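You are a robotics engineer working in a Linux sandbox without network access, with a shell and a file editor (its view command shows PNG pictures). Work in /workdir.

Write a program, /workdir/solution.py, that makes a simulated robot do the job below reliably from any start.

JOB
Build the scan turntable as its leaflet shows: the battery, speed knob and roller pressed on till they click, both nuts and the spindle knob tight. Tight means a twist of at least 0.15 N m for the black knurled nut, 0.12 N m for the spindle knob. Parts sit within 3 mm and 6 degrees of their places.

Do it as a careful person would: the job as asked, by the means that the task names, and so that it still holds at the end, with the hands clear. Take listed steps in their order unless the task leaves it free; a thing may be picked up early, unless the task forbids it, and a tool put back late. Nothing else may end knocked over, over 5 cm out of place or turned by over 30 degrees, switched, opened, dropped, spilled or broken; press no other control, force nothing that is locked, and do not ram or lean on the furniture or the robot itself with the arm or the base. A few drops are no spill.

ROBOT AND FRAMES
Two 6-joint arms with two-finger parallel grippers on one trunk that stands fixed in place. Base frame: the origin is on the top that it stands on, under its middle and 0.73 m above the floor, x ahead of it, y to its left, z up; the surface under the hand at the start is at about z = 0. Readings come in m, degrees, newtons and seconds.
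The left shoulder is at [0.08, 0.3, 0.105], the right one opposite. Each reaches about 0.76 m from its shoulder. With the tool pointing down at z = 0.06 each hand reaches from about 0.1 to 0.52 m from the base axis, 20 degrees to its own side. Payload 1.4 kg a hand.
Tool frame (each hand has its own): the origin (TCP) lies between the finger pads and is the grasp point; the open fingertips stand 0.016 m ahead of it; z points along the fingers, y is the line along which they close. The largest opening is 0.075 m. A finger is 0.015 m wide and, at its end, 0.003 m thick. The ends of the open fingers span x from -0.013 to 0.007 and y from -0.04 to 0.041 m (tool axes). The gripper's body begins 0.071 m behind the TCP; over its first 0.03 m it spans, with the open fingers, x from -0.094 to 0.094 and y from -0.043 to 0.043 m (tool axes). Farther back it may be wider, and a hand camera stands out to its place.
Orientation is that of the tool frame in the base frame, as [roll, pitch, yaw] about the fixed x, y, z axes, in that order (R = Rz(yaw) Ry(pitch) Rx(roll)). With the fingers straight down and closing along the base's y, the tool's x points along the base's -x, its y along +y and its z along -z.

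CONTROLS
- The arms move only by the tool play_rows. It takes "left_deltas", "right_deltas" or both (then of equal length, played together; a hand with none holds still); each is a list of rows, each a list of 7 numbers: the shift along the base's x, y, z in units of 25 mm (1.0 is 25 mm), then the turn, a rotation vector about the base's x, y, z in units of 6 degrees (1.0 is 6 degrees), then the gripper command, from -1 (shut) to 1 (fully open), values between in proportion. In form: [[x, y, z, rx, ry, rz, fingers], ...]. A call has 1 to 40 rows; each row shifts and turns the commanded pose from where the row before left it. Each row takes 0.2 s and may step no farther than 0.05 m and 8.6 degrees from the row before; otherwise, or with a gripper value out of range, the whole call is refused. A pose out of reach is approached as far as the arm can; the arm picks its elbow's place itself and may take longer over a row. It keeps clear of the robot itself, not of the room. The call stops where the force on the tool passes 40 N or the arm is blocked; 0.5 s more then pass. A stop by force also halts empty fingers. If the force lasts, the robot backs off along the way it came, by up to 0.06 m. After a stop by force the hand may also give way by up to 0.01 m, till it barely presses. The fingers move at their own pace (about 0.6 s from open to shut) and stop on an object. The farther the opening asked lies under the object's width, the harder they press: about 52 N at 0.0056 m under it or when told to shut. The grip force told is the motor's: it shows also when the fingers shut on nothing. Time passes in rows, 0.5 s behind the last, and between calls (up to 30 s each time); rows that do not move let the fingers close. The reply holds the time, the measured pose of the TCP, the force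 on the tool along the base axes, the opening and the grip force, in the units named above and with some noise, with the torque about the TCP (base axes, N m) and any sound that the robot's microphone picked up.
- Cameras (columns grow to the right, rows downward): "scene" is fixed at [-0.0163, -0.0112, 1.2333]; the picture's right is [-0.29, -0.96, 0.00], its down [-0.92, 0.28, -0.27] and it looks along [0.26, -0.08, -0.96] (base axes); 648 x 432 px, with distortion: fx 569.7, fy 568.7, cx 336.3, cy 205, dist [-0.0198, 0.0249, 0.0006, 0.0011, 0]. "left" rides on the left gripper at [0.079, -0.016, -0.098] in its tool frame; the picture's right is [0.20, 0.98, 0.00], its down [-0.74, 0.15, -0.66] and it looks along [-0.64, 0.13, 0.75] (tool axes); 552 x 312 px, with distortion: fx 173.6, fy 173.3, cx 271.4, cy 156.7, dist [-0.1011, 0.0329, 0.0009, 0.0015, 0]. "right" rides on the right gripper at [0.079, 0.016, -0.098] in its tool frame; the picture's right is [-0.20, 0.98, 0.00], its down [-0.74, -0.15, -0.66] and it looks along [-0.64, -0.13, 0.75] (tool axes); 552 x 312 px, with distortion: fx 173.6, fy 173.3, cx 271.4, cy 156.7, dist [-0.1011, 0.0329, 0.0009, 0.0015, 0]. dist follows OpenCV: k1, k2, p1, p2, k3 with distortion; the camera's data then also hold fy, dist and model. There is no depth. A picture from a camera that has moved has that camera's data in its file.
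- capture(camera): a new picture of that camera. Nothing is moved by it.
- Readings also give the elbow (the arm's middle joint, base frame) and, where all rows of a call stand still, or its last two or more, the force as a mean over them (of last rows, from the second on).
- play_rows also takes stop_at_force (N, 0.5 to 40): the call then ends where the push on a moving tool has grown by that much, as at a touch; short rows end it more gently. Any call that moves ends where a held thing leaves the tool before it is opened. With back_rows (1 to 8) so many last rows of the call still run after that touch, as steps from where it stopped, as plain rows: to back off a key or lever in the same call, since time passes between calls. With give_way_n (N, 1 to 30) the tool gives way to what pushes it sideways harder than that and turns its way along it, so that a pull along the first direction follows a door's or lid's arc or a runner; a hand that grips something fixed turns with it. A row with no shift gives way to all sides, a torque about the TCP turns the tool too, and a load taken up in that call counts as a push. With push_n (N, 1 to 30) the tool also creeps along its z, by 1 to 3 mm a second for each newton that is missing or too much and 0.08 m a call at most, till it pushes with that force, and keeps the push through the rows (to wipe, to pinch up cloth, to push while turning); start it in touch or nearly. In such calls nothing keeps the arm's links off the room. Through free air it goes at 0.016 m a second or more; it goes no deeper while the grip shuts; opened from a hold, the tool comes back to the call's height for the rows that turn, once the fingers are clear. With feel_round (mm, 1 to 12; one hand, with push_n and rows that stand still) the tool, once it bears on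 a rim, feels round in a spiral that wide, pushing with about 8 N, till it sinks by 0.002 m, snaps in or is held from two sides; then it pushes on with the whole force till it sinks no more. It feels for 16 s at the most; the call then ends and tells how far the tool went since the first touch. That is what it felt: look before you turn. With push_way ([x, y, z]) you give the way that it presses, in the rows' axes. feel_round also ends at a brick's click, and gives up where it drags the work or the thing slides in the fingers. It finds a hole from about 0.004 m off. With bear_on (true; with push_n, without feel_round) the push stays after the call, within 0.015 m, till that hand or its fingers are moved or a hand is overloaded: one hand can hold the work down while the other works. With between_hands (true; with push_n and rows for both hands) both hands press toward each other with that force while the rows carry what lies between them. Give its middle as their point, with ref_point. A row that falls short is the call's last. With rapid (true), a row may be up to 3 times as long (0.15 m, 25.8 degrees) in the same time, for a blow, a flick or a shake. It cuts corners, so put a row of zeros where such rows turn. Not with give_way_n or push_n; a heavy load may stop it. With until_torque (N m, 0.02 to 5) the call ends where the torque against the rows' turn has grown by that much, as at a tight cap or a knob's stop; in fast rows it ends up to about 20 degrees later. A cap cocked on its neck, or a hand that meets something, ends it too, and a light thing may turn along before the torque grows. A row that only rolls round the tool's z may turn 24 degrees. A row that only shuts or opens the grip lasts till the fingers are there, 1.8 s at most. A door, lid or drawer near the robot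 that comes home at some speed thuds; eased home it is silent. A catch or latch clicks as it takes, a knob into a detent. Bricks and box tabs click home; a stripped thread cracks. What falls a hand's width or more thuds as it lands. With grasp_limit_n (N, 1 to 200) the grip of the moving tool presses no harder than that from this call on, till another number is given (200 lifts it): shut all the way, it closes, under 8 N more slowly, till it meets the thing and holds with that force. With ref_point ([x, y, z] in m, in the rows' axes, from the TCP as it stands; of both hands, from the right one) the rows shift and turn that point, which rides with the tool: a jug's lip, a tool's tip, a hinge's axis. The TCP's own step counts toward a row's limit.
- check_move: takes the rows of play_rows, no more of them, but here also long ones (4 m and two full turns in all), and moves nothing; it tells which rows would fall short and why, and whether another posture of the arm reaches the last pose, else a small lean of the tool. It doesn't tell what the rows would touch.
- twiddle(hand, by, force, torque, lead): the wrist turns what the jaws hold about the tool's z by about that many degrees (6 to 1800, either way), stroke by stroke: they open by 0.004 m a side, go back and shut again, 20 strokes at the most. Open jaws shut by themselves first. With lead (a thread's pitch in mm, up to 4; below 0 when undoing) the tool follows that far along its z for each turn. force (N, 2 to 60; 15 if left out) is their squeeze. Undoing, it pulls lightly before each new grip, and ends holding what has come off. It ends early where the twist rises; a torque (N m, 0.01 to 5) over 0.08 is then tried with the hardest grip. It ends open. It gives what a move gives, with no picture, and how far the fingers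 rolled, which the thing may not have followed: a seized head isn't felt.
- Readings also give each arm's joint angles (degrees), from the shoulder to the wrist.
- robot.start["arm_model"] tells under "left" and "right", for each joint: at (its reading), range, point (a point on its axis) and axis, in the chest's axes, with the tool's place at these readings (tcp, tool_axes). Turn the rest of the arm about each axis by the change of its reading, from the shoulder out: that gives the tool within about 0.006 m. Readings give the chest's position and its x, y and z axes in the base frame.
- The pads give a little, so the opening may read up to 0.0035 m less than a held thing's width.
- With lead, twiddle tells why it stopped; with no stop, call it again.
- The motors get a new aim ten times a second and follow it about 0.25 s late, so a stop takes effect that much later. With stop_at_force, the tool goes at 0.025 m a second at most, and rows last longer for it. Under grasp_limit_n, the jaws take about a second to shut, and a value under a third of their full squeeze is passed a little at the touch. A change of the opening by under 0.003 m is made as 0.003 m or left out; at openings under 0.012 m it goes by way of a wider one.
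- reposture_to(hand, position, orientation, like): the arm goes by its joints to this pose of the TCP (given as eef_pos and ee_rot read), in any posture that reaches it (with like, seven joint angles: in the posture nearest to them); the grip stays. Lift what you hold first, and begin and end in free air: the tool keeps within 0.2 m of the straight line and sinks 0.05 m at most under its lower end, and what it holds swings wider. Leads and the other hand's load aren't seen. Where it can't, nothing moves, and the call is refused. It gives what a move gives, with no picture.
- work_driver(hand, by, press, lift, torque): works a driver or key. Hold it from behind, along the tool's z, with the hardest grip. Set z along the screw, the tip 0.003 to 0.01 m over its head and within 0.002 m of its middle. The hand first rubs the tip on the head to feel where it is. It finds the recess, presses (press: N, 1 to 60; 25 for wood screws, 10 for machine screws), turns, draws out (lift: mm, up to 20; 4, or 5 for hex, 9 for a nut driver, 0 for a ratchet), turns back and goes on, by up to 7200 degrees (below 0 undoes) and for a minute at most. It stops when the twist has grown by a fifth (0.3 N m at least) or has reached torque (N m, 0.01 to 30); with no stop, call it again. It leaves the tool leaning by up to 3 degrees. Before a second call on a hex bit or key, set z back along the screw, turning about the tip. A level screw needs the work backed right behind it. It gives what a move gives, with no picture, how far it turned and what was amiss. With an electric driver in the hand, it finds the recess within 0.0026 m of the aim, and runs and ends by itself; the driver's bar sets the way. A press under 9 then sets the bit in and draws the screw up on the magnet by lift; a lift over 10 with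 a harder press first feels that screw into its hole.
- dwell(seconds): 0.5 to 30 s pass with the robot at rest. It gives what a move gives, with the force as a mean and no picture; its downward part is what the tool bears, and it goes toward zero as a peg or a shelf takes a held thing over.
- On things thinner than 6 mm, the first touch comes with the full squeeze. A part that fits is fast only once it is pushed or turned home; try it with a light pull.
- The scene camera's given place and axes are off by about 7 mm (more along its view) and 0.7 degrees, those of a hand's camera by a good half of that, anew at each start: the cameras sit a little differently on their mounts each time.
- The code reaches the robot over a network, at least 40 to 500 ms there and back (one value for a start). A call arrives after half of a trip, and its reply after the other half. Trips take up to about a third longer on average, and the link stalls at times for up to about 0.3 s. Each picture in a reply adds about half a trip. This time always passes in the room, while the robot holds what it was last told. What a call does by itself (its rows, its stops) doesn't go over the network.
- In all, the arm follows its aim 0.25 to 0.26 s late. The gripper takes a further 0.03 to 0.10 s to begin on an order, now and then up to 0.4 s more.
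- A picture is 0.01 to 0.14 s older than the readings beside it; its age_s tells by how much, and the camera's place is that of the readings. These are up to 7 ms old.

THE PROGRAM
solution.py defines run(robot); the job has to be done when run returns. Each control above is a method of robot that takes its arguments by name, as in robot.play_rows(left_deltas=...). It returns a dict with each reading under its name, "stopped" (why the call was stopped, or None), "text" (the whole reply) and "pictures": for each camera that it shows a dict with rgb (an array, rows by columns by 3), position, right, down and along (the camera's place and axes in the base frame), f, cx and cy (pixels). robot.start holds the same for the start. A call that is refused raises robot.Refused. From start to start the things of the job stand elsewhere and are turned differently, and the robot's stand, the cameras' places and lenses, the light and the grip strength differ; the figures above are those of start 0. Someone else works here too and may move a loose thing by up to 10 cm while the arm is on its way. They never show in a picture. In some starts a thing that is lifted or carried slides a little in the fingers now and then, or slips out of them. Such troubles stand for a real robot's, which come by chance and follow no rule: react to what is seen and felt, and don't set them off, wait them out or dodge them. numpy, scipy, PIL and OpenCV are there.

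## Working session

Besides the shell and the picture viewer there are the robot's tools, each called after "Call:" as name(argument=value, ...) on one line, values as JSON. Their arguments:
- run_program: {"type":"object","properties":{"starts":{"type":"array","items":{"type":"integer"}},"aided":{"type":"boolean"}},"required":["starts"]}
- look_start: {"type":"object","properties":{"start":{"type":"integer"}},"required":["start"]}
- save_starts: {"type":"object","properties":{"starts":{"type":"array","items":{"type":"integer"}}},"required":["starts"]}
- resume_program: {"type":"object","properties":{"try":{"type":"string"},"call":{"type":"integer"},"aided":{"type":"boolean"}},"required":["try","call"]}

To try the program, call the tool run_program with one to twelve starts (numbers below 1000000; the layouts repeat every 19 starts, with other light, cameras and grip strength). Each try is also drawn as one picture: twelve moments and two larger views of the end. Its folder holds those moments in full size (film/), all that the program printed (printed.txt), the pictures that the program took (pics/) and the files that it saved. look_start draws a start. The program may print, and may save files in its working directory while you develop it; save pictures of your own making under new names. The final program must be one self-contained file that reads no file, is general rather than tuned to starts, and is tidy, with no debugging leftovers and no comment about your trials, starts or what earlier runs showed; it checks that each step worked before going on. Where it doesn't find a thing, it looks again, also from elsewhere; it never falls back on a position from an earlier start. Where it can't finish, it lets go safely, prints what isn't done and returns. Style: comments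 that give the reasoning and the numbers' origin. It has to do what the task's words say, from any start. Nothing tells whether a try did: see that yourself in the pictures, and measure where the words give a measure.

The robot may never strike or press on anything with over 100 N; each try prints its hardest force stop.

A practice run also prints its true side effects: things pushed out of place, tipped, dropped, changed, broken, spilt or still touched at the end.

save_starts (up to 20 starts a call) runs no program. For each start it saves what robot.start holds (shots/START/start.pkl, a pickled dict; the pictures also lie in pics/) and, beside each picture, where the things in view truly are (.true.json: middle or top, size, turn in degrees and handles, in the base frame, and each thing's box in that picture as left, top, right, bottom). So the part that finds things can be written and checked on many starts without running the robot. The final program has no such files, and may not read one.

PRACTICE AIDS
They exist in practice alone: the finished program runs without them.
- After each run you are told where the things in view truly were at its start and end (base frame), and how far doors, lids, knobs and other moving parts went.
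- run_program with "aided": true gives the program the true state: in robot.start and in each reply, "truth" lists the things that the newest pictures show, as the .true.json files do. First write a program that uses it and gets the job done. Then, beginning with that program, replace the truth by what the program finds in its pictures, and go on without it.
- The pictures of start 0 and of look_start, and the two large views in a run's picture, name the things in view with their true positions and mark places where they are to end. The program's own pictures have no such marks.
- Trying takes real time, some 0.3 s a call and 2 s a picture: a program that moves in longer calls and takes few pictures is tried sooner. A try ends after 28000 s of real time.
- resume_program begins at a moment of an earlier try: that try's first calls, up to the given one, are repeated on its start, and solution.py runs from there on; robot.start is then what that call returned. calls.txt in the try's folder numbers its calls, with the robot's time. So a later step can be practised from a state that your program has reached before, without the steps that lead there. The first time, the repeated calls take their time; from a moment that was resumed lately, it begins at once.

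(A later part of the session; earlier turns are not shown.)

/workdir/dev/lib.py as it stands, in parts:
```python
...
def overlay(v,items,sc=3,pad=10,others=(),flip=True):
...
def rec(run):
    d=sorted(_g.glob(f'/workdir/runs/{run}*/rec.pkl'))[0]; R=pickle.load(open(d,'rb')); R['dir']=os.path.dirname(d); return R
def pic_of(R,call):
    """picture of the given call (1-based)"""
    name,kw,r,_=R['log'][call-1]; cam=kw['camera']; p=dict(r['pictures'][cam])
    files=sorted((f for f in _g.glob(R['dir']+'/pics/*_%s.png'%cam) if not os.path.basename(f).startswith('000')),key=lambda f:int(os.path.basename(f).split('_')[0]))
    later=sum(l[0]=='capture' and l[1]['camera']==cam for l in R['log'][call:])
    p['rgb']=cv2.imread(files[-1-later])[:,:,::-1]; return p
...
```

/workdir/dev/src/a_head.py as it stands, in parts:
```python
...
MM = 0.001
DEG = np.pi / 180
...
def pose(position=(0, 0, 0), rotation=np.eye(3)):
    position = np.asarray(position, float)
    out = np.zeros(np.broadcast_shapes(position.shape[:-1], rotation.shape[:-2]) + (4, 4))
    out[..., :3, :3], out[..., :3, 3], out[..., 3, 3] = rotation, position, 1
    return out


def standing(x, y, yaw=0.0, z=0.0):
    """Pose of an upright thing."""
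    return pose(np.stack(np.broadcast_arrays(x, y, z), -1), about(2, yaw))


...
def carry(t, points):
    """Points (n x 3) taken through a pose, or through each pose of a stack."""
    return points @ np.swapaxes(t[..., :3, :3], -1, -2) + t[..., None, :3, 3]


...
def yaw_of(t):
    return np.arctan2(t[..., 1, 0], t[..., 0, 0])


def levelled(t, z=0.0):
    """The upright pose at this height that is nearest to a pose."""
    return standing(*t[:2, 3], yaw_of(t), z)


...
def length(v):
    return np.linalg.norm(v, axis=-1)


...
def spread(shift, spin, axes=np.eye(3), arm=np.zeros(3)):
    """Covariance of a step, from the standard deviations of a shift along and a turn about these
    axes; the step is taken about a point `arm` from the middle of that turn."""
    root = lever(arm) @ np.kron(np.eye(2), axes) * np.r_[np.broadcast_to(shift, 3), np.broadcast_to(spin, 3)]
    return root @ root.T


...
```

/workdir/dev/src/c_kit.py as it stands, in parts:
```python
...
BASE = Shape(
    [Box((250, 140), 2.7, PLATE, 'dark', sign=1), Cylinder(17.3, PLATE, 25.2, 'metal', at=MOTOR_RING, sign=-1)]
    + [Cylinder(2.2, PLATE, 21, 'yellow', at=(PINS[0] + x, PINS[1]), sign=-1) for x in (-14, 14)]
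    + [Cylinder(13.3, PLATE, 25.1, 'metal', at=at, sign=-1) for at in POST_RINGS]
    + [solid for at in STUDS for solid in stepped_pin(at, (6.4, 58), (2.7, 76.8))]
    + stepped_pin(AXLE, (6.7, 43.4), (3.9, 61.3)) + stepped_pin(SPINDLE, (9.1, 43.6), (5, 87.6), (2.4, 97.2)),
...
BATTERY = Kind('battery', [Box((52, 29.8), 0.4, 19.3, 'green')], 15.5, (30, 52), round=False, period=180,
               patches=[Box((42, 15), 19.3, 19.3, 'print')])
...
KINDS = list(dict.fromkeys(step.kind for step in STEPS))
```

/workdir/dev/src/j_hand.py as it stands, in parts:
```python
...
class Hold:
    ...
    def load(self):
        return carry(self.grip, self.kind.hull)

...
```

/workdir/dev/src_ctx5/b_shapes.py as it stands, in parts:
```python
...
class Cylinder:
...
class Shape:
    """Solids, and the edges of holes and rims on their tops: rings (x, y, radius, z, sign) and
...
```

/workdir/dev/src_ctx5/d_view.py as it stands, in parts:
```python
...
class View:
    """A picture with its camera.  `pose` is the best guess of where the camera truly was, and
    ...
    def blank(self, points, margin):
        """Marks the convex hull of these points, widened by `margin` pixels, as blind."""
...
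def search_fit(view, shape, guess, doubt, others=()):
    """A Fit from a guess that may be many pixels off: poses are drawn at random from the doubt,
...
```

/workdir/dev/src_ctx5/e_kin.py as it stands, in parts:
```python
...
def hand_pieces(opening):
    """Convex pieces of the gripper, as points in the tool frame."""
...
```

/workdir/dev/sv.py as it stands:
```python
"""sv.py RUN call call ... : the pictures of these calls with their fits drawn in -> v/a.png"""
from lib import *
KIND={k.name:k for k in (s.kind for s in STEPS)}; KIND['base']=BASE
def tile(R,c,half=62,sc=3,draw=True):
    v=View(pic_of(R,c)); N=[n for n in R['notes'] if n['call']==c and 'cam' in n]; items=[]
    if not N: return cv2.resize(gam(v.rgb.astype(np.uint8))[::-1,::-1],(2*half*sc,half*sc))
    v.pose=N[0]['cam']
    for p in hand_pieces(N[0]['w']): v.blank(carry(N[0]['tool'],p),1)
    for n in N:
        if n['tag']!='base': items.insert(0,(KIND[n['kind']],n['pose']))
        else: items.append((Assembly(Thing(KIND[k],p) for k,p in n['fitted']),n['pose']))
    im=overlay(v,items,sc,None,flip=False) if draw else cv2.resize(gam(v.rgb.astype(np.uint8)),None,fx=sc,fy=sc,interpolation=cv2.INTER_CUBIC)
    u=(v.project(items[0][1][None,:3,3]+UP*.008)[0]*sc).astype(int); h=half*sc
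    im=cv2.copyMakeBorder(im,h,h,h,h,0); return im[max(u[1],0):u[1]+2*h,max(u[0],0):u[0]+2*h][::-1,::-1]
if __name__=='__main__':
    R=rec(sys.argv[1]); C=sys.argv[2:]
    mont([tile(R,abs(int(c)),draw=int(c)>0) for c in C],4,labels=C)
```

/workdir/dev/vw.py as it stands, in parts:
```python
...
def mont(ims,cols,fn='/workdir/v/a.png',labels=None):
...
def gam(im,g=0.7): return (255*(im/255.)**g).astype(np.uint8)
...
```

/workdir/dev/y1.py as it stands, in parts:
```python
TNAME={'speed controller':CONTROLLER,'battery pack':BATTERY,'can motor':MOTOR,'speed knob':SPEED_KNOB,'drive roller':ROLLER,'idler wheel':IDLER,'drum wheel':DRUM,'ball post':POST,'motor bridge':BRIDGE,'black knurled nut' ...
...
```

```bash
cd /workdir/dev; python sh.py 027_start12 592 640 move ident low held base | head -20; python sh.py 027_start0 622 660 move ident low held | head; python sh.py 027_start5 678 720 move ident low held | head; cat refit.py | head -70
```

```text
592 base 0.81 701 [397.3  -8.9   0.4] [ -0.   -0.1 -87.7]
595 move spindle knob right 2.2 None tilt 18 [105.4 -37.8  -0. ]
597 ident  knob 0.82 >  knob s1.44 m0.94 [105.8 -39.5   5. ] d [ 0.4 -1.7  5. ]
599 low 0.77 [105.8 -39.3   3.9] lean 0.3 d [-0.   0.2 -1.1] [0.1 0.1 0. ]
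602 held 0.66/0.65 [103.9 -44.   17.7] lean 0.2 d [-0.3 -0.3 -0.1] [0.1 0.  0. ] w 31.6
604 base 0.80 1434 [397.1  -9.3  -0.1] [ -0.1  -0.1 -88. ]
606 held 0.88/0.88 [397.9 -63.6 104.4] lean 0.9 d [-0.3 -0.5 -0. ] [ 0.1  0.1 -0.1] w 31.6
606 base 0.79 1297 [397.2  -9.3   0.4] [  0.1  -0.2 -88. ]
619 held 0.62/0.61 [103.7 -42.1  24.5] lean 0.4 d [ 0.5 -0.4  0.4] [0.3 0.2 0.1] w 31.6
621 base 0.81 1424 [397.   -9.3  -0.3] [ -0.1  -0.2 -88.1]
623 held 0.87/0.81 [398.  -64.1 104.9] lean 0.4 d [-0.8 -0.5 -0.1] [ 0.2 -0.2  0. ] w 31.6
623 base 0.81 1307 [396.7  -9.1   0.4] [  0.1  -0.1 -88. ]
625 move spindle knob right 1.8 None tilt 12 [ 268.1 -202.6    5.2]
627 ident  knob 1.99 >  knob s1.92 m0.91 [ 270.8 -201.5    4.8] d [ 2.6  1.1 -0.4]
629 low 0.79 [ 271.2 -200.5    4. ] lean 0.1 d [ 0.5  1.  -0.8] [0.2 0.2 0. ]
632 held 0.86/0.86 [ 271.4 -201.8   18.8] lean 0.6 d [ 0.   0.1 -0.5] [0.2 0.2 0. ] w 31.9
636 held 0.97/0.97 [ 409.3 -275.1  104.6] lean 1.3 d [ 0.2  0.1 -0.4] [-0.   0.3 -0. ] w 31.9
649 held 0.97/0.97 [ 268.8 -199.9   22.1] lean 1.0 d [-0.9  0.9 -0.9] [0.2 0.2 0. ] w 31.6
653 held 0.93/0.93 [ 409.  -275.8  102.5] lean 1.7 d [ 0.  -0.  -0.2] [-0.   0.3  0. ] w 31.6
681 move spindle knob right 1.6 None tilt 12 [204.5  70.3   4.3]
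683 ident  knob 1.83 >  knob s1.92 m0.94 [203.8  65.5   7.1] d [-0.7 -4.7  2.8]
686 low 0.85 [205.3  64.2   6.1] lean 0.2 d [ 1.6 -1.4 -1. ] [-0.3  0.1 -0. ]
689 low 0.84 [206.2  64.4   5.9] lean 0.5 d [ 0.9  0.3 -0.2] [-0.3  0.3 -0. ]
692 held 0.85/0.83 [206.1  63.9  15.9] lean 1.6 d [-0.3 -0.  -0.6] [-0.2  0.2 -0. ] w 32.0
696 held 0.73/0.76 [411.6 -91.  101.6] lean 1.7 d [-0.1  0.4 -0.2] [-0.1  0.3 -0.1] w 32.0
"""joint fit of the kit's sizes to hand pictures of the (partly) built turntable"""
from lib import *
P0=dict(pl_lo=(4,2),pl_hi=(14,1),fx=(-88.4,1),fy=(37.8,1),px=(-88.6,1),py=(-34.7,1),mx=(-29.5,1),ax=(1.3,1),sx=(52,1),sy=(43,1),pr=(48.2,1),
 mr_o=(17.3,1),mr_i=(13,1),mr_z=(25,2),pin_r=(2.2,.5),pin_z=(21,2),pin_x=(14,1),rr_o=(13.2,1),rr_i=(9,1),rr_z=(25,2),st_r1=(6,.5),st_z1=(58,1),st_r2=(2.5,.5),st_z2=(76.5,2),
 ax_r1=(6.4,.5),ax_z1=(44,1),ax_r2=(3.5,.5),ax_z2=(61,2),sp_r1=(8.9,.5),sp_z1=(44,1),sp_r2=(4.8,.5),sp_z2=(87,2),sp_r3=(2.4,.5),sp_z3=(97,1),
 fo_a=(61.3,1),fo_b=(39.7,1),fi_a=(52,1),fi_b=(30.2,1),f_z=(19,2),
 c_a=(46,.5),c_b=(36,.5),c_lo=(0,.5),c_h=(16,1),c_r1=(5.6,1),c_z1=(19,2),c_r2=(3,.5),c_z2=(31,.7),b_a=(52,.5),b_b=(30,.5),b_h=(20,.5),
 m_r=(13,.5),m_z1=(11.5,2),m_z2=(24,2),m_z3=(28,2),m_r2=(2,.5),m_z4=(39,.7),k_r=(10,.5),k_lo=(0,.5),k_h=(15,.5),r_r=(8,.5),r_lo=(0,.5),r_h=(13,.5),
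 i_r=(22,.5),i_lo=(0,.5),i_h=(12,.5),i_r1=(17,1),i_r2=(3.8,.5),d_r=(28,.5),d_lo=(0,.5),d_z=(12,1),d_r1=(16,.5),d_h=(22,.5),d_r2=(5.1,.5),
 p_r=(9,.5),p_lo=(0,.5),p_z=(45,2),p_br=(6.7,.5),p_bz=(45,1),g_a=(26,.5),g_b=(110,.5),g_lo=(0,.5),g_h=(10,.5),g_r=(3.3,.5),n_r=(11,.5),n_lo=(0,.5),n_h=(16,.5),n_r1=(3,.5),
 t_r=(64,.5),t_lo=(0,.5),t_z=(6,1),t_r1=(15,.5),t_h=(22,.5),t_br=(7.6,.7),t_bz=(15,1.5),t_r2=(5.2,.5),t_bi=(4,.5),t_bR=(48,.7),s_r=(16,.5),s_lo=(0,.5),s_h=(16,.5),
 e_r=(3.8,.5),e_z=(10,2),e_r1=(6.4,.7),e_z1=(30.5,2),e_br=(8,.5),e_bz=(36.5,.7))
class NS:
    def __init__(s,d): s.__dict__.update(d)
def pin(at,lo,*steps):
    lows=[lo]+[t for _,t in steps]; return [Cylinder(r,l,t,'metal',at=at) for (r,t),l in zip(steps,lows)]
def make(name,d):
    p=NS(d)
    if name=='base':
        T=p.pl_hi; R=thirds(p.pr,p.sx)
        return Shape([Box((250,140),p.pl_lo,T,'dark',sign=1),Cylinder(p.mr_o,T,p.mr_z,'metal',at=(p.mx,0),sign=-1)]+[Cylinder(p.pin_r,T,p.pin_z,'yellow',at=(p.px+x,p.py),sign=-1) for x in(-p.pin_x,p.pin_x)]
          +[Cylinder(p.rr_o,T,p.rr_z,'metal',at=at,sign=-1) for at in R]+[c for y in(-p.sy,p.sy) for c in pin((p.mx,y),T,(p.st_r1,p.st_z1),(p.st_r2,p.st_z2))]
          +pin((p.ax,0),T,(p.ax_r1,p.ax_z1),(p.ax_r2,p.ax_z2))+pin((p.sx,0),T,(p.sp_r1,p.sp_z1),(p.sp_r2,p.sp_z2),(p.sp_r3,p.sp_z3)),
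          rings=[(p.mx,0,p.mr_i,p.mr_z,1)]+[(*at,p.rr_i,p.rr_z,1) for at in R],frames=[(p.fx,p.fy,p.fo_a,p.fo_b,p.f_z,-1),(p.fx,p.fy,p.fi_a,p.fi_b,p.f_z,1)],pitch=3)
    C=lambda r,a,b,**k:Cylinder(r,a,b,'x',**k)
    return {'speed controller':lambda:Shape([Box((p.c_a,p.c_b),p.c_lo,p.c_h,'x'),C(p.c_r1,p.c_h,p.c_z1),C(p.c_r2,p.c_z1,p.c_z2)]),
     'battery':lambda:Shape([Box((p.b_a,p.b_b),0,p.b_h,'x')]),
     'motor':lambda:Shape([C(p.m_r,0,p.m_z1),C(p.m_r,p.m_z1,p.m_z2),C(p.m_r,p.m_z2,p.m_z3),C(p.m_r2,p.m_z3,p.m_z4)]),
     'speed knob':lambda:Shape([C(p.k_r,p.k_lo,p.k_h)]),'roller':lambda:Shape([C(p.r_r,p.r_lo,p.r_h)]),
     'idler':lambda:Shape([C(p.i_r,p.i_lo,p.i_h)],rings=[(0,0,p.i_r1,p.i_h,-1),(0,0,p.i_r2,p.i_h,1)]),
     'drum':lambda:Shape([C(p.d_r,p.d_lo,p.d_z),C(p.d_r1,p.d_z,p.d_h)],rings=[(0,0,p.d_r2,p.d_h,1)]),
     'ball post':lambda:Shape([C(p.p_r,p.p_lo,p.p_z),Ball(p.p_br,p.p_bz,'x')]),
     'bridge':lambda:Shape([Box((p.g_a,p.g_b),p.g_lo,p.g_h,'x')],rings=[(0,y,p.g_r,p.g_h,1) for y in(-p.sy,p.sy)]),
     'nut':lambda:Shape([C(p.n_r,p.n_lo,p.n_h)],rings=[(0,0,p.n_r1,p.n_h,1)]),
     'platter':lambda:Shape([C(p.t_r,p.t_lo,p.t_z),C(p.t_r1,p.t_z,p.t_h)]+[C(p.t_br,p.t_z,p.t_bz,at=at) for at in thirds(p.t_bR)],rings=[(0,0,p.t_r2,p.t_h,1)]+[(*at,p.t_bi,p.t_bz,1) for at in thirds(p.t_bR)]),
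     'spindle knob':lambda:Shape([C(p.s_r,p.s_lo,p.s_h)]),
     'marker peg':lambda:Shape([C(p.e_r,0,p.e_z),C(p.e_r1,p.e_z,p.e_z1),Ball(p.e_br,p.e_bz,'x')])}[name]()
def seat(name,approx,d):
    """exact place in the base's frame, from an approximate one"""
    p=NS(d)
    if name=='base': return np.eye(4)
    if approx[2,3]<0.005 or name=='marker peg': return approx
    opts={'speed controller':[(p.px,p.py,14)],'battery':[(p.fx,p.fy,14)],'motor':[(p.mx,0,14)],'speed knob':[(p.px,p.py,35)],'roller':[(p.mx,0,44)],'idler':[(p.ax,0,44)],'drum':[(p.sx,0,44)],
      'ball post':[(*a,14) for a in thirds(p.pr,p.sx)],'bridge':[(p.mx,0,58)],'nut':[(p.mx,y,68) for y in(-p.sy,p.sy)],'platter':[(p.sx,0,66)],'spindle knob':[(p.sx,0,88)]}[name]
    o=min(np.array(opts)*MM,key=lambda o:length(o-approx[:3,3])); return pose(o,approx[:3,:3])
def all_rows(shape,eye): return np.vstack(shape.marks+[e for s in shape.solids for e in s.edges(eye,shape.pitch)])
def refit(items,d=None,iters=4):
    """items: dict(view (pose in the base's frame), things=[(name,approx)], hidden=[Thing])"""
    d=dict(d or {k:v[0] for k,v in P0.items()}); keys=list(d); names={n for I in items for n,_ in I['things']}; sig=np.array([P0[k][1] for k in keys])
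    for it in range(iters):
        S={n:make(n,d) for n in names}; alt={}; eye0=np.array([.1,.07,.2])
        for n in names:
            r0=all_rows(S[n],eye0); alt[n]=[]
            for j,k in enumerate(keys):
                d2={**d,k:d[k]+1e-4}; s2=make(n,d2); r=all_rows(s2,eye0)
                if r.shape==r0.shape and (np.abs(r-r0).max()>1e-10 or k in('px','py','fx','fy','mx','ax','sx','sy','pr')): alt[n].append((j,s2,d2))
        H=np.diag(1/sig**2); g=np.array([(P0[k][0]-d[k]) for k in keys])/sig**2; res={n:[] for n in names}
        for I in items:
            v=I['view']; th=[Thing(S[n],seat(n,a,d)) for n,a in I['things']]; I.setdefault('cam0',v.pose); AA=[];BB=[];OO=[];WW=[]; NN=[]
            for (n,a),t in zip(I['things'],th):
                pl=t.pose; eye=carry(inverse(pl),v.eye[None])[0]; rows=all_rows(t.shape,eye); P=carry(pl,rows[:,:3]); px=v.project(P); ok=v.shows(px)
                if ok.sum()<10 or length(eye)>0.3: continue
                for o in th+I['hidden']:
                    b=inverse(o.pose); ok[ok]=~o.shape.hides(carry(b,P[ok]),carry(b,v.eye[None])[0])
                if ok.sum()<10: continue
                al=unit(v.project(P[ok]+1e-4*rows[ok,3:6]@pl[:3,:3].T)-px[ok]); nn=al[:,::-1]*[-1,1]; off,cl=v.nearest_edges(px[ok],nn,rows[ok,6],3 if it==0 else 2); R=v.pixel_rates(P[ok],nn); B=np.zeros((ok.sum(),len(keys)))
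                for j,s2,d2 in alt[n]:
                    r2=all_rows(s2,eye)
                    if r2.shape==rows.shape: B[:,j]=((carry(seat(n,a,d2),r2[ok,:3])-P[ok])*R).sum(1)/1e-4
                AA.append(-np.c_[R,np.cross(P[ok]-v.eye,R)]); BB.append(B); OO.append(off); WW.append(cl*np.where(rows[ok,6]==0,.6,1)/(0.35**2*4)); NN+=[n]*len(off)
```

```bash
cd /workdir/dev; cat > t62.py <<'E'
from lib import *
import sv
T=[];L=[]
for run,C in (('027_start12',(-597,-599,-602,-606)),('027_start0',(-627,-629,-632,-636)),('027_start5',(-683,-686,-692,-696))):
    R=rec(run)
    for c in C: T.append(sv.tile(R,abs(c),half=45,sc=4,draw=c>0)); L.append(run[4:]+' %d'%c)
mont(T,4,labels=L)
E
python t62.py; python - <<'E'
import json,glob
for s in (0,5,12):
    for f in glob.glob(f'/workdir/shots/{s}/pics/*scene*.true.json'):
        d=json.load(open(f)); d=d if isinstance(d,list) else d.get('things',d)
        for t in d:
            if 'spindle knob' in t['name']: print(s,t)
E
```

```text
(no output)
```

View /workdir/v/a.png

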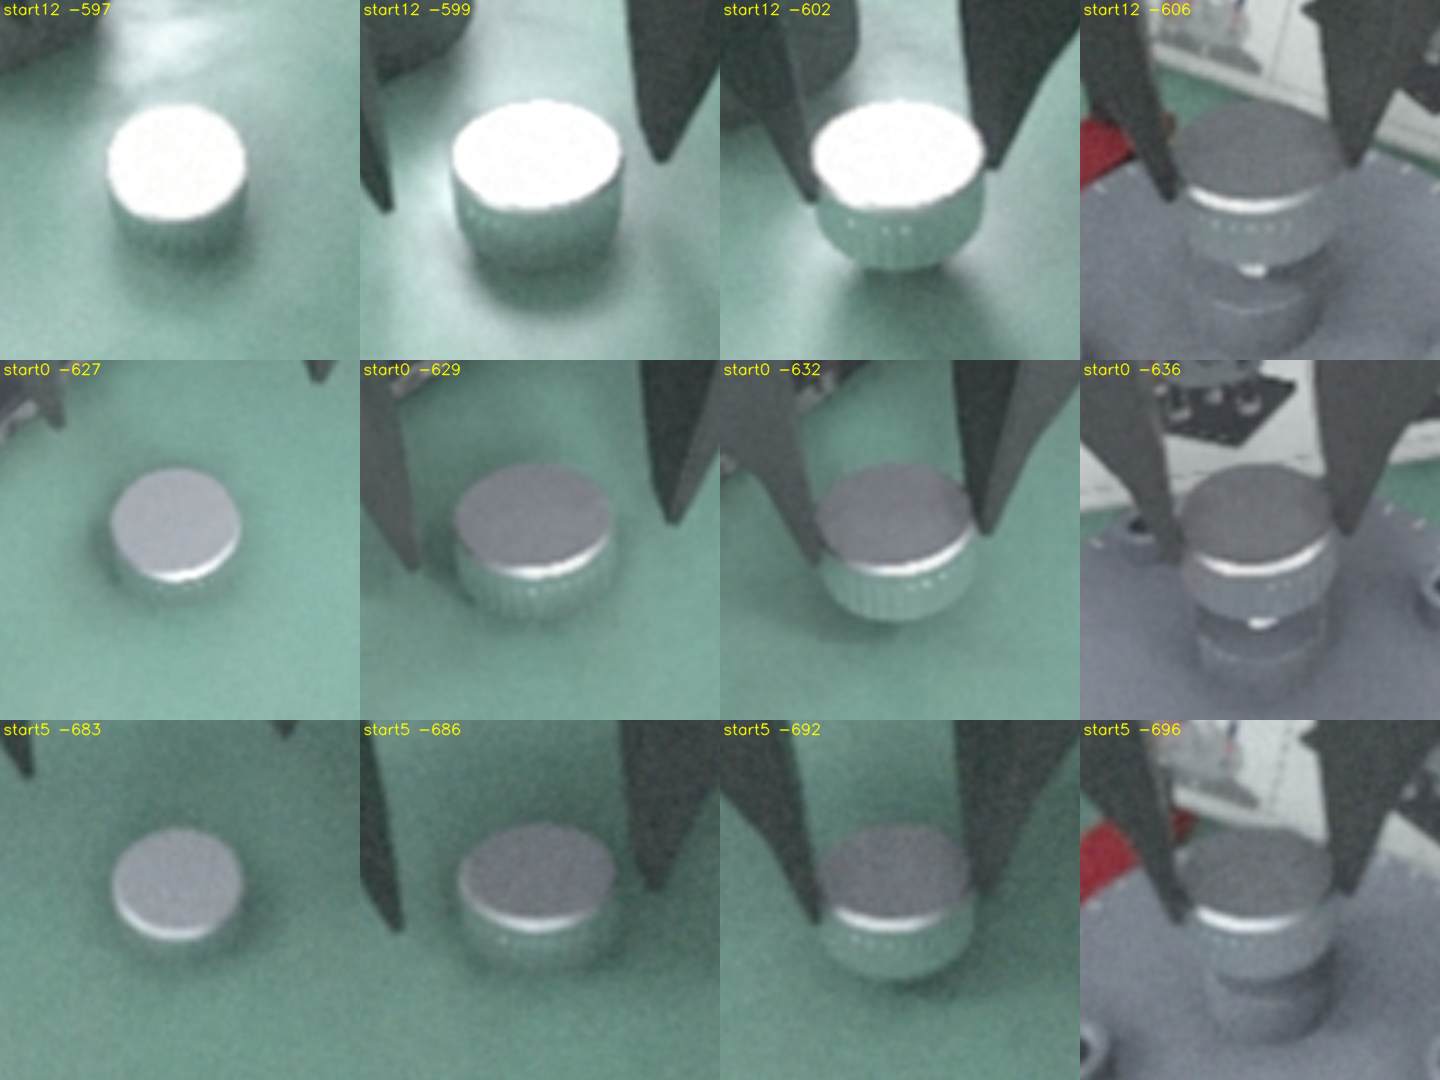

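```bash
cd /workdir/dev; cat > t63.py <<'E'
from lib import *
for run,C in (('027_start12',(597,599,602,606)),('027_start0',(627,629,632,636)),('027_start5',(683,686,692,696))):
    R=rec(run)
    for c in C:
        tr=[t for t in R['log'][c-1][2].get('truth',[]) if t['name']=='spindle knob']
        n=[n for n in R['notes'] if n['call']==c and n['tag'] in('ident','low','held')][0]
        for t in tr: print(run,c,{k:v for k,v in t.items() if k not in('name','box','boxes')},'fit',n['pose'][:3,3]*1e3)
E
python t63.py | cut -c1-420
```

```text
027_start12 597 {'centre': [0.105, -0.038, 0.008], 'size': [0.034, 0.034, 0.015], 'yaw': -33.0, 'tilt': 0, 'foot_top_z': [0.0, 0.015]} fit [105.81 -39.53   5.02]
027_start12 599 {'centre': [0.105, -0.038, 0.008], 'size': [0.034, 0.034, 0.015], 'yaw': -33.0, 'tilt': 0, 'foot_top_z': [0.0, 0.015]} fit [105.79 -39.32   3.93]
027_start12 602 {'centre': [0.103, -0.043, 0.021], 'size': [0.034, 0.034, 0.015], 'yaw': -33.0, 'tilt': 1, 'foot_top_z': [0.014, 0.029]} fit [103.89 -44.    17.69]
027_start12 606 {'centre': [0.398, -0.06, 0.11], 'size': [0.034, 0.034, 0.015], 'yaw': -121.0, 'tilt': 1, 'foot_top_z': [0.102, 0.118]} fit [397.94 -63.64 104.37]
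027_start0 627 {'centre': [0.274, -0.205, 0.008], 'size': [0.034, 0.034, 0.015], 'yaw': 93.0, 'tilt': 0, 'foot_top_z': [0.0, 0.015]} fit [ 270.77 -201.5     4.75]
027_start0 636 {'centre': [0.414, -0.275, 0.108], 'size': [0.034, 0.034, 0.015], 'yaw': 139.0, 'tilt': 1, 'foot_top_z': [0.1, 0.116]} fit [ 409.28 -275.14  104.61]
```

```bash
cd /workdir/dev; cat > t64.py <<'E'
from lib import *
import sv
items=[]
for run in ('027_start12','027_start0','027_start5'):
    R=rec(run)
    for n in R['notes']:
        if n['tag'] in('low','ident') and n['kind']=='spindle knob' and n['match']>.6 and length(n['cam'][:3,3]-n['pose'][:3,3])<.2:
            v=View(pic_of(R,n['call'])); v.pose=n['cam']
            for piece in hand_pieces(n['w']): v.blank(carry(n['tool'],piece),3)
            items.append((run,n,v))
print(len(items))
def test(shape):
    Z=[];M=[]
    for run,n,v in items:
        f=search_fit(v,shape,levelled(n['pose']),spread(np.array([4,4,4])*MM,[.3*DEG,.3*DEG,.01*DEG])); Z.append(f.pose[2,3]*1e3); M.append(f.match)
    return np.array(Z),np.array(M)
for r1,z1,r2 in ((15.8,13.5,15.6),(16.8,13.5,16.4),(16.8,13,15.5),(17,13,15),(16.6,13.5,15.2),(16.6,14,16.6),(16.4,13.5,15)):
    Z,M=test(Shape([Cylinder(r1,.5,z1,'mirror'),Cylinder(r2,z1,15,'metal')])); print('mirror',r1,z1,r2,Z.round(1),M.mean().round(2))
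    Z,M=test(Shape([Cylinder(r1,.5,z1,'metal'),Cylinder(r2,z1,15,'metal')])); print('metal ',r1,z1,r2,Z.round(1),M.mean().round(2))
E
python t64.py
```

```text
14
mirror 15.8 13.5 15.6 [ 6.9  4.4  6.8  3.8  5.9  3.9  8.3  7.4  5.1  8.1  4.  10.2  6.6  6.4] 0.91
metal  15.8 13.5 15.6 [6.7 4.9 6.4 4.1 5.8 3.8 7.7 6.6 4.8 7.2 3.9 9.4 6.1 6.3] 0.78
mirror 16.8 13.5 16.4 [ 0.6  0.6  0.4 -0.  -0.4  0.1  0.6  0.6  0.7  1.  -0.6  3.4  2.3  2.3] 0.91
metal  16.8 13.5 16.4 [ 0.3  1.1 -0.3  0.5 -0.5 -0.  -0.7 -0.4  0.1  0.1 -1.   2.4  1.5  1.9] 0.79
mirror 16.8 13 15.5 [ 7.4  4.7  7.4  4.1  6.3  4.2  8.9  7.8  4.7  8.5  2.9 10.6  6.4  6. ] 0.89
metal  16.8 13 15.5 [5.4 3.8 6.1 3.4 5.5 3.8 7.3 2.4 1.7 2.6 1.5 5.  3.6 4.1] 0.68
mirror 17 13 15 [11.4  7.1 11.4  6.5 10.3  6.6 13.8 12.1  7.2 12.9  5.7 14.8  9.1  8.7] 0.88
metal  17 13 15 [ 7.5  5.3  8.5  4.9  7.8  5.   2.3  2.7  1.5  5.1  1.7 13.   3.4  3.7] 0.65
mirror 16.6 13.5 15.2 [10.1  6.3 10.1  5.8  9.1  5.9 12.2 10.8  7.3 11.6  6.2 13.6  8.8  8.4] 0.91
metal  16.6 13.5 15.2 [ 7.4  5.2  8.2  4.9  7.3  5.4  4.1  4.3  2.8  5.3  2.9 10.4  4.6  5.1] 0.69
mirror 16.6 14 16.6 [-0.6 -0.1 -0.8 -0.7 -1.3 -0.6 -1.  -0.4  0.1 -0.1 -1.1  2.3  1.7  1.8] 0.94
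metal  16.6 14 16.6 [-0.3  0.7 -0.8 -0.1 -0.9 -0.4 -1.2 -0.5  0.1 -0.1 -0.8  2.1  1.6  2.1] 0.82
mirror 16.4 13.5 15 [11.7  7.3 11.7  6.8 10.7  6.8 14.1 12.6  8.4 13.4  7.3 15.3  9.9  9.5] 0.91
metal  16.4 13.5 15 [ 8.9  6.1  9.6  5.8  8.9  6.3  5.9  5.7  4.   6.8  4.1 11.9  5.6  6. ] 0.69
```

```bash
cd /workdir/dev; python sh.py 027_start12 606 640 peck | cut -c1-90 | head -30; python sh.py 027_start0 636 660 peck | cut -c1-90| head -14; python sh.py 027_start5 696 712 peck | cut -c1-90| head -14; echo nuts; for s in 0 5 12; do python - <<E
from lib import *
R=rec('027_start$s'); k=None; L=''
for n in R['notes']:
    if n['tag']=='move':
        if L: print(L)
        k=n['kind']; L=''
    if n['tag']=='peck' and k=='nut' and n['depth']<.077: L+=' (%.1f,%.1f,%.1f)'%tuple(n['at']*1e3)
E
done
```

```text
607 peck [0. 0.] [  1.5   0.6 101.3] h 101.3 [1.8 1.5 0.7]
608 peck [-4.6 -4.6] [-5.1 -4.6 98.2] h 98.2 [1.5 0.9 7.9]
609 peck [ 0.4 -0.6] [-0.  -0.5 96.3] h 95.5 [1.5 0.2 4.9]
610 peck [-0.1  0.1] [-0.3  0.2 96.7] h 96.6 [1.7 1.6 7. ]
611 peck [-0.   0.3] [-0.4  0.2 96.7] h 96.8 [4.  1.3 6.4]
612 peck [ 0.6 -0.3] [-0.4  0.5 97. ] h 97.1 [1.7 1.6 6.8]
613 peck [ 1.1 -0.8] [ 0.  -0.2 96.8] h 96.8 [1.7 1.4 5.7]
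614 peck [ 1.3 -1. ] [ 0.3 -0.4 97.3] h 97.4 [2.  1.1 5.4]
615 peck [ 1.5 -1. ] [ 0.9 -1.  98.1] h 98.1 [1.6 2.  6. ]
616 peck [-2.6  1.2] [-1.8  1.2 99. ] h 98.9 [1.9 1.  6.6]
624 peck [0. 0.] [  0.5   0.5 102.1] h 102.2 [2.5 1.4 0.6]
625 peck [-4.6 -4.6] [-4.9 -5.  99.1] h 99.1 [0.6 1.2 6.9]
626 peck [ 0.6 -0.8] [ 0.7 -0.7 97.2] h 95.9 [2.  1.5 6.8]
627 peck [-0.1 -0.1] [-0.4  0.4 98.2] h 97.7 [0.7 1.2 7.3]
628 peck [ 0.6 -1.3] [ 0.5 -0.5 97.4] h 96.3 [2.6 0.3 7.9]
629 peck [ 0.9 -1.6] [-0.3 -1.  97.6] h 96.7 [0.7 0.6 7.2]
630 peck [ 1.5 -1.7] [ 0.7 -0.8 97.8] h 96.9 [1.8 1.2 7.5]
631 peck [ 1.7 -2.4] [ 0.8 -1.1 97.6] h 96.8 [1.5 1.3 7.8]
632 peck [ 1.6 -2.2] [ 3.  -4.1 99.6] h 98.9 [0.8 0.1 7.8]
633 peck [-0.8  1.2] [ 0.4 -0.4 97.9] h 97.0 [1.4 1.1 7.2]
634 peck [ 1.7 -2.4] [ 0.4 -0.8 98.2] h 97.3 [1.9 2.4 5.2]
635 peck [ 1.7 -2.4] [ 1.8 -3.6 99.5] h 98.5 [1.5 0.9 7.4]
636 peck [-0.8  1.2] [-1.5  2.2 99.4] h 98.3 [2.  0.8 9. ]
637 peck [ 2.5 -1.8] [ 2.1 -3.3 99.9] h 98.7 [1.2 0.3 6.9]
638 peck [ 3.  -1.5] [  2.1  -1.7 100.1] h 98.9 [0.1 0.3 7. ]
639 peck [-1.8  0.4] [-1.1  0.6 99. ] h 97.7 [1.4 0.6 8. ]
640 peck [-1.8  0.4] [-0.8  0.9 99.2] h 97.6 [1.  0.6 7. ]
637 peck [0. 0.] [ -0.2   0.3 100.8] h 100.9 [2.5 0.  0.4]
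638 peck [4.6 4.6] [ 5.1  2.6 99.5] h 99.5 [1.7 0.1 5.4]
639 peck [-0.7  1. ] [-1.5  1.9 97.9] h 96.4 [2.  0.9 6.2]
640 peck [-0.1  0.4] [ 1.2 -1.3 99. ] h 97.9 [2.  1.1 6.9]
641 peck [-0.4  0.8] [-0.2  0.6 97.7] h 96.2 [ 1.6 -0.1  7.4]
642 peck [-0.4  0.8] [-0.2  0.4 97.7] h 96.4 [2.5 1.2 6.8]
643 peck [-0.9  0.9] [-0.3  1.1 97.7] h 96.6 [ 1.3 -0.2  6.5]
644 peck [-1.8  0. ] [-0.9  0.7 97.6] h 96.6 [2.8 0.  7.1]
645 peck [-1.8  0. ] [-1.   0.6 97.7] h 96.7 [2.2 0.8 4.8]
646 peck [-2.1 -0.1] [-1.2  0.5 97.8] h 96.9 [2.5 0.9 6.4]
654 peck [0. 0.] [ -0.1   1.3 103.7] h 103.7 [2.5 0.9 0.4]
655 peck [4.6 4.6] [ 4.4  3.4 98.1] h 98.2 [2.3 0.5 6.8]
656 peck [-0.2  0.5] [-0.6  1.  96.9] h 96.1 [1.4 0.5 6.4]
657 peck [ 0.1 -0.2] [-0.1  0.4 97. ] h 96.8 [1.5 0.8 6.2]
697 peck [0. 0.] [ -1.6  -0.3 100.5] h 100.6 [3.5 2.6 0.5]
698 peck [-4.6  4.6] [-2.7  4.2 99.1] h 99.2 [1.7 0.9 5.4]
699 peck [-0.7 -0.6] [-1.3  0.4 98.7] h 97.4 [2.5 1.5 6.1]
700 peck [-1.1 -1. ] [-1.5 -0.8 99. ] h 97.3 [1.8 1.4 6. ]
701 peck [-0.6 -1.2] [-0.9 -0.8 98.7] h 96.9 [0.4 0.9 4.4]
702 peck [-1.4 -2.2] [-2.2 -3.2 98.2] h 96.4 [2.1 1.9 5.4]
703 peck [ 0.4 -0.8] [ 5.3  3.3 97.2] h 95.5 [0.8 0.1 3.1]
704 peck [ 0.7 -0.4] [ 0.8 -0.3 96.7] h 95.2 [1.8 0.6 3. ]
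nuts
 (-5.5,2.9,75.5) (1.8,0.2,72.7)
 (1.2,6.1,75.3) (0.9,0.0,73.1)
 (3.9,2.2,75.6) (0.8,0.2,75.6) (1.2,-0.1,75.6) (-0.2,-2.7,72.7)
 (-4.0,2.9,75.5) (0.5,1.0,72.8)
 (4.0,2.8,76.3) (1.4,1.5,76.0) (0.5,-0.7,73.5)
 (3.1,3.1,76.7) (-0.3,-0.4,73.7)
```

```bash
cd /workdir/dev; python sh.py 027_start8 63 130 move ident low held base setback stock | cut -c1-330 | head -30; python - <<'E'
from lib import *
R=rec('027_start8')
C=[n['call'] for n in R['notes'] if n['tag'] in('base','ident') and 63<n['call']<130]
C=list(dict.fromkeys(C))[:6]
mont([cv2.resize(gam(pic_of(R,c)['rgb'].copy())[::-1,::-1],None,fx=1.2,fy=1.2) for c in C],2,labels=[str(c) for c in C])
E
```

```text
63 base 0.87 617 [440.7 -63.7  -0.7] [ -0.3   0.2 -89.8]
65 stock bri86(129,-110) pla65(18,88) idl65(484,264) dru191(416,118) rol97(247,-16) bat180(296,241) dru27(486,438) nut59(298,369) nut46(207,338) nut88(154,14) nut83(238,-141) peg88(258,-55) peg87(230,-206) kno87(252,116) Skn34(656,375) nut66(55,-31) Skn56(78,215) kno55(390,379) pla87(444,-273) Skn90(511,-405) mot80(302,305) pos4
66 move battery left 2.2 None tilt 24 [296.1 241.3   0.4]
68 ident ttery 1.80 > ttery s1.74 m0.94 [295.8 236.6  -1.5] d [-0.2 -4.7 -1.8]
68 ident motor 0.80 >  knob s1.37 m0.91 [306.2 298.1  -6. ] d [ 4.1 -7.  -6. ]
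71 low 0.80 [296.2 237.4  -0.7] lean 0.1 d [0.4 0.8 0.8] [0.3 0.1 0.1]
74 held 0.91/0.91 [295.2 238.9  12.8] lean 0.7 d [ 0.1  1.7 -0.1] [-0.9  0.   0. ] w 51.0
76 base 0.27 472 [440.5 -50.7  -2.4] [  0.    0.6 -94.5]
76 setback the base is not where it was
79 held 0.99/0.99 [289.5 238.9  16.6] lean 1.5 d [-0.2 -0.7  0.7] [ 0.8 -0.2 -0.2] w 51.0
90 stock bri86(129,-110) pla65(18,88) dru191(416,118) rol97(247,-16) dru27(486,438) nut59(298,369) nut46(207,338) peg88(258,-55) peg87(230,-206) Skn34(656,375) nut66(55,-31) pla87(444,-273) Skn90(511,-405) Skn191(306,298) peg93(308,-191) Skn38(475,363) pos54(148,-249) bat100(299,236) idl65(484,264) pos44(322,440) nut88(154,14) n
91 move battery left 2.8 None tilt 10 [299.3 236.3   0. ]
93 ident  knob 1.91 > motor s1.68 m0.79 [301.2 309.7  -2.2] d [-5.  11.6  3.8]
93 ident ttery 1.00 > ttery s0.79 m0.52 [303.6 226.1  -5.1] d [  4.3 -10.2  -5.1]
93 ident ttery 0.16 > ttery s0.79 m0.52 [303.6 226.1  -5.3] d [ 5.7 -8.7 -5.3]
93 setback the battery is not where it was seen
98 stock bri86(129,-110) pla65(18,88) dru191(416,118) rol97(247,-16) dru27(486,438) nut59(298,369) nut46(207,338) peg88(258,-55) peg87(230,-206) Skn34(656,375) pla87(444,-273) Skn90(511,-405) mot179(301,310) peg93(308,-191) Skn38(475,363) pos54(148,-249) idl65(484,264) pos44(322,440) nut88(154,14) nut84(235,-141) kno87(252,116) 
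102 ident ridge 0.86 > ridge s1.97 m0.92 [ 128.2 -111.    -0.2] d [-0.7 -0.9 -0.2]
102 ident nut 0.84 > nut s1.98 m0.98 [ 236.1 -141.3   -0. ] d [ 0.6 -0.4 -0. ]
108 ident oller 0.97 > oller s1.92 m0.85 [243.9 -15.8  -0.1] d [-3.   0.3 -0.1]
108 ident r peg 0.88 > r peg s1.78 m0.94 [255.6 -55.5  -0.3] d [-2.6 -0.3 -0.3]
108 ident nut 0.88 > nut s1.54 m0.98 [150.9  12.9   1.2] d [-3.  -0.7  1.2]
108 ident  post 0.72 >  post s1.79 m0.94 [308.7 -40.6  -1.7] d [-1.   1.1 -1.7]
110 ident r peg 0.87 > r peg s1.92 m0.90 [ 231.2 -209.1   -0.2] d [ 1.1 -3.3 -0.2]
110 ident r peg 0.93 > r peg s1.90 m0.88 [ 309.5 -193.3   -0.5] d [ 1.6 -2.6 -0.5]
110 ident nut 1.98 > nut s1.97 m1.00 [ 235.8 -142.5   -0.1] d [-0.3 -1.2 -0.1]
110 ident  knob 0.48 > r peg s1.83 m0.90 [ 310.1 -192.9   -1.6] d [-18.1 -12.6  -1.6]
112 ident atter 0.87 > atter s1.64 m0.87 [ 445.8 -276.7    0.8] d [ 2.2 -3.7  0.8]
114 ident  knob 0.90 >  knob s1.80 m0.91 [ 512.5 -408.8    2.9] d [ 1.9 -3.8  2.9]
117 ident r peg 1.90 > r peg s1.45 m0.93 [ 230.5 -207.8   -0.2] d [-0.7  1.3 -0. ]
```

View /workdir/v/a.png

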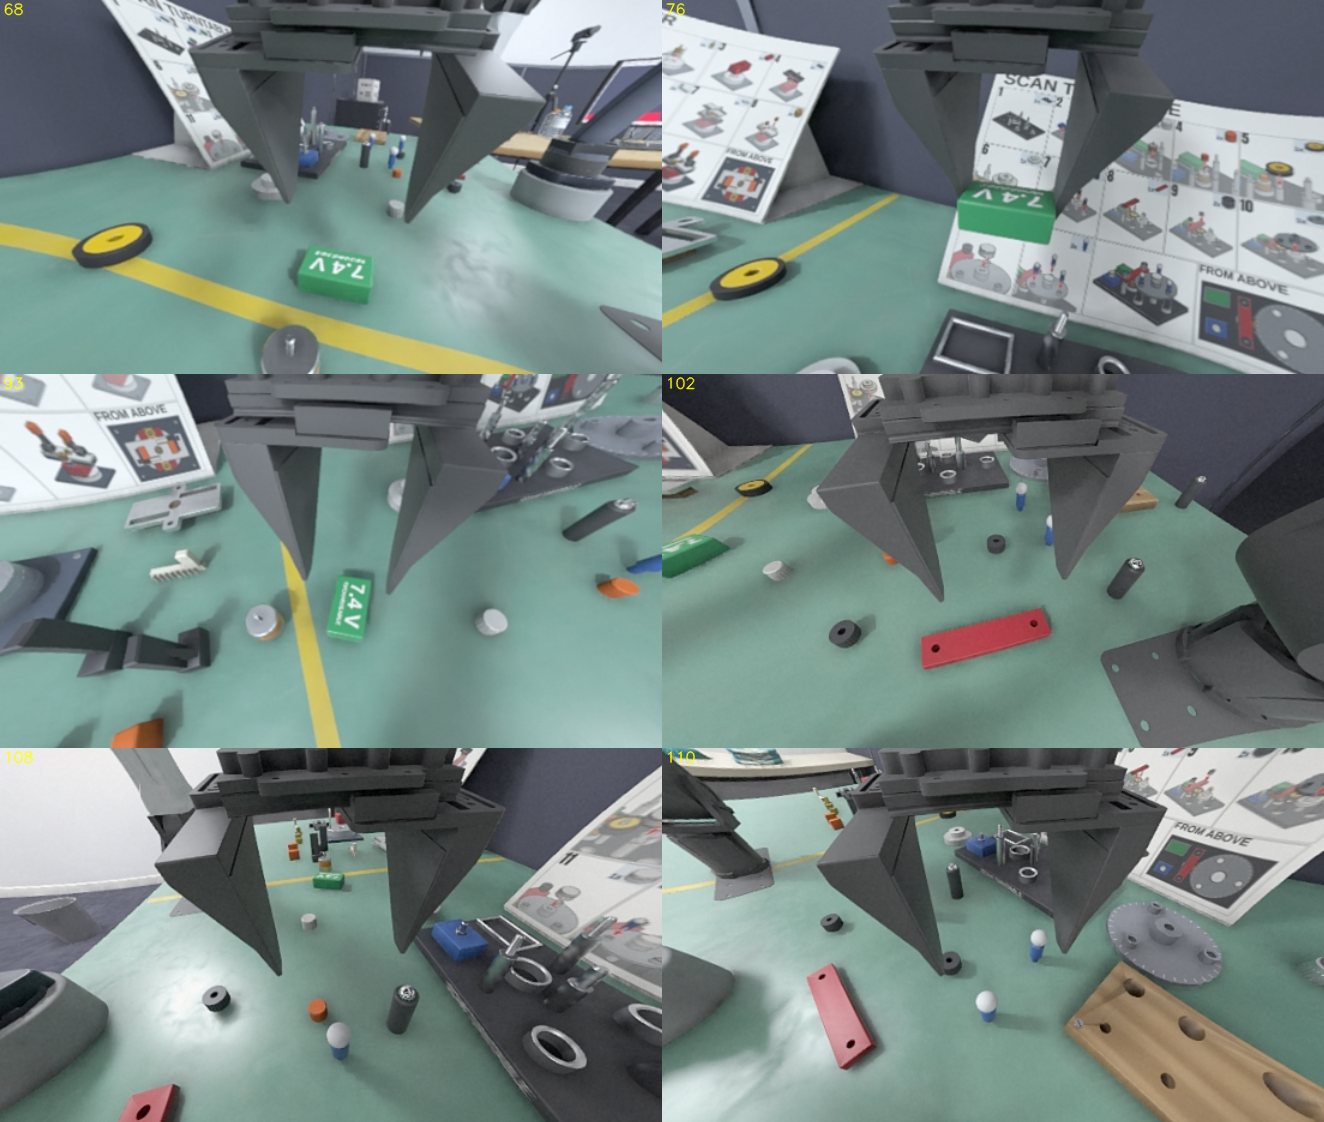

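```bash
cd /workdir/dev; cat > t65.py <<'E'
"""calibration error per ident/low sighting against the truth"""
from lib import *
np.set_printoptions(precision=1)
exec(open('y1.py').readline()); KIND={k.name:k for k in KINDS}
for run in sys.argv[1:]:
    R=rec(run); out={'left':[],'right':[]}
    for n in R['notes']:
        if n['tag'] in('ident',) and n['match']>.5 and n['kind']!='spindle knob':
            k=KIND[n['kind']]; L=R['log'][n['call']-1]; tr=[t for t in L[2].get('truth',[]) if TNAME.get(t['name']) is k]
            if not tr: continue
            t=min(tr,key=lambda t:length(np.array(t['centre'])-n['pose'][:3,3])); e=(n['pose'][:3,3]-np.r_[t['centre'][:2],t['foot_top_z'][0]])*1e3
            if length(e)<30: out[L[1]['camera']].append(e)
    for a,E in out.items():
        if E: E=np.array(E); print(run,a,len(E),'mean',E.mean(0),'sd',E.std(0),'max',np.abs(E-E.mean(0)).max(0))
E
python t65.py 027_start0 027_start5 027_start8 027_start12 024_start2 024_start7 024_start12; python - <<'E'
from lib import *
R=rec('027_start8')
for c in (68,71,93): print(c,[ (t['name'],t['centre'],t['yaw']) for t in R['log'][c-1][2]['truth'] if t['name'] in('battery pack','can motor')])
for c in range(1,95):
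    L=R['log'][c-1]
    if L[0]=='capture' and L[1]['camera']=='left': print(c,R['log'][c-2][2].get('left_joint angles'), L[2]['pictures']['left'].get('age_s'))
E
```

```text
027_start0 left 1 mean [ 3.6 -3.5 -2.9] sd [0. 0. 0.] max [0. 0. 0.]
027_start0 right 24 mean [-0.4  0.1 -0. ] sd [1.4 2.3 1.5] max [2.8 5.  4.1]
027_start5 left 7 mean [ 0.5  1.2 -0.9] sd [1.7 1.3 1. ] max [3.3 2.1 1.8]
027_start5 right 16 mean [-2.2 -0.2 -0.5] sd [1.4 1.7 1.3] max [3.6 3.8 2.9]
027_start8 left 10 mean [ 0.8  0.1 -1.7] sd [2.1 3.5 1.9] max [3.9 6.  3.6]
027_start8 right 19 mean [ 1.  -0.8 -0.5] sd [1.2 1.4 0.7] max [2.1 2.3 1.5]
027_start12 left 16 mean [ 0.1 -0.6 -0.4] sd [1.  2.2 1.1] max [2.9 3.7 2. ]
027_start12 right 11 mean [-0.5 -0.2 -0.3] sd [1.2 1.6 0.6] max [2.6 3.1 1.1]
024_start2 left 4 mean [ 1.2  1.1 -0.5] sd [1.  1.  1.4] max [1.4 1.6 2. ]
024_start2 right 14 mean [ 0.9  0.7 -0.5] sd [2.4 1.4 1.5] max [4.1 2.6 2.9]
024_start7 left 11 mean [-1.  -0.6 -1.1] sd [1.4 1.2 0.9] max [2.7 2.1 2. ]
024_start7 right 16 mean [ 0.3  0.3 -1.5] sd [2.1 1.8 0.9] max [3.9 3.1 2.2]
024_start12 left 14 mean [ 0.  -0.2 -0.4] sd [1.  2.6 1.1] max [2.1 4.2 2. ]
024_start12 right 7 mean [-0.2 -0.5 -0.9] sd [1.3 1.3 0.9] max [3.  1.9 1.5]
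68 [('can motor', [0.303, 0.304, 0.02], 13.0), ('battery pack', [0.296, 0.238, 0.01], 3.0)]
71 [('can motor', [0.303, 0.304, 0.02], 13.0), ('battery pack', [0.296, 0.238, 0.01], 3.0)]
93 [('can motor', [0.303, 0.304, 0.02], 13.0), ('battery pack', [0.299, 0.232, 0.01], 153.0)]
5 [47.2, 25.0, 0.0, 53.3, 79.2, 94.9, -105.4] 0.041
7 [24.1, 39.5, 0.0, 52.1, 80.4, 64.7, 73.5] 0.028
9 [55.6, 44.9, 0.0, 43.1, 77.3, 120.3, 24.8] 0.054
11 [33.6, 45.5, 0.0, 50.2, 74.2, 57.3, -92.6] 0.03
12 None 0.04
14 [56.4, 20.1, 0.0, 75.9, 65.2, 116.1, 73.8] 0.049
16 [27.5, 28.7, 0.0, 73.5, 62.3, 69.8, 93.5] 0.045
18 [55.0, 25.6, 0.0, 65.3, 72.3, 106.2, -103.2] 0.051
20 [58.0, 41.2, 0.0, 51.7, 76.0, 112.3, -85.4] 0.04
44 [22.9, 9.2, 0.0, 103.5, 62.0, 93.9, 21.1] 0.026
46 [22.2, 12.2, 0.0, 114.0, 49.1, 95.2, 28.6] 0.032
49 [22.1, 11.3, 0.0, 111.9, 52.4, 95.3, 28.6] 0.027
51 [37.2, 36.7, 0.0, 49.9, 83.5, 79.9, -53.4] 0.037
53 [37.7, 44.2, 0.0, 56.9, 77.1, 79.8, -53.4] 0.024
63 [37.2, 46.1, 0.0, 52.6, 81.3, 80.2, -53.4] 0.04
68 [6.1, -2.5, 0.0, 116.5, 68.7, 65.4, -82.0] 0.054
71 [7.1, 1.2, 0.0, 127.2, 52.8, 65.5, -79.7] 0.043
74 [6.9, -0.1, 0.0, 125.3, 56.1, 65.8, -79.5] 0.049
76 [33.7, 51.4, 0.0, 26.5, 84.6, 102.2, 30.2] 0.038
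79 [19.7, 0.9, 0.0, 123.1, 60.3, 112.3, 80.9] 0.053
93 [16.4, 19.8, 0.0, 93.6, 83.4, 91.2, -11.8] 0.023
```

```bash
cd /workdir/dev; python - <<'E'
from lib import *
import sv
R=rec('027_start8')
for n in R['notes']:
    if 66<=n['call']<=93 and n.get('kind')=='battery' and 'pose' in n: print(n['call'],n['tag'],'yaw %.1f'%np.degrees(yaw_of(n['pose'])), 'guess %.1f'%np.degrees(yaw_of(n['guess'])) if 'guess' in n else '', n['pose'][:3,3]*1e3)
v=View(pic_of(R,93)); N=[n for n in R['notes'] if n['call']==93 and n['tag']=='ident']; v.pose=N[1]['cam']
for piece in hand_pieces(N[1]['w']): v.blank(carry(N[1]['tool'],piece),3)
T=[overlay(v,[(BATTERY,N[1]['guess'])],5,20),overlay(v,[(BATTERY,N[1]['pose'])],5,20)]
doubt = spread(np.array([5, 5, 1.5]) * MM, np.array([0.3, 0.3, 9]) * DEG)
for i in range(6):
    f=search_fit(v,BATTERY,N[1]['guess'],doubt); print(f.match,f.pose[:3,3]*1e3,np.degrees(yaw_of(f.pose)))
f=search_fit(v,BATTERY,standing(.299,.232,153*DEG),spread(4*MM,2*DEG)); print(f.match,f.pose[:3,3]*1e3,np.degrees(yaw_of(f.pose)))
T.append(overlay(v,[(BATTERY,f.pose)],5,20))
v=View(pic_of(R,76)); n=[n for n in R['notes'] if n['call']==76 and n['tag']=='base'][0]; v.pose=n['cam']
T.append(overlay(v,[(BASE,standing(.4407,-.0637,-89.8*DEG))],2,20))
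mont(T,4)
E
```

```text
66 move yaw 2.4  [296.08 241.29   0.37]
68 ident yaw 3.5 guess 2.4 [295.85 236.57  -1.46]
71 low yaw 3.5 guess 3.5 [296.24 237.39  -0.69]
74 held yaw 4.1 guess 4.1 [295.21 238.91  12.84]
79 held yaw 153.0 guess 153.3 [289.5  238.87  16.6 ]
91 move yaw 153.2  [299.33 236.32   0.  ]
93 ident yaw 156.9 guess 153.2 [303.61 226.13  -5.12]
93 ident yaw 156.8 guess 150.0 [303.65 226.11  -5.27]
0.5191258169270676 [303.64 226.13  -5.27] 156.795761086241
0.5237099728905487 [303.63 226.13  -5.17] 156.85459089664155
0.5278183172452554 [303.63 226.13  -5.18] 156.8485720383953
0.5213065093490151 [303.65 226.12  -5.23] 156.8057131127485
0.5199900845606455 [303.63 226.12  -5.26] 156.8314407844233
0.5221096913358372 [303.66 226.11  -5.33] 156.76200720119547
0.7105492843445763 [306.69 225.22 -12.99] 154.01661632090827
```

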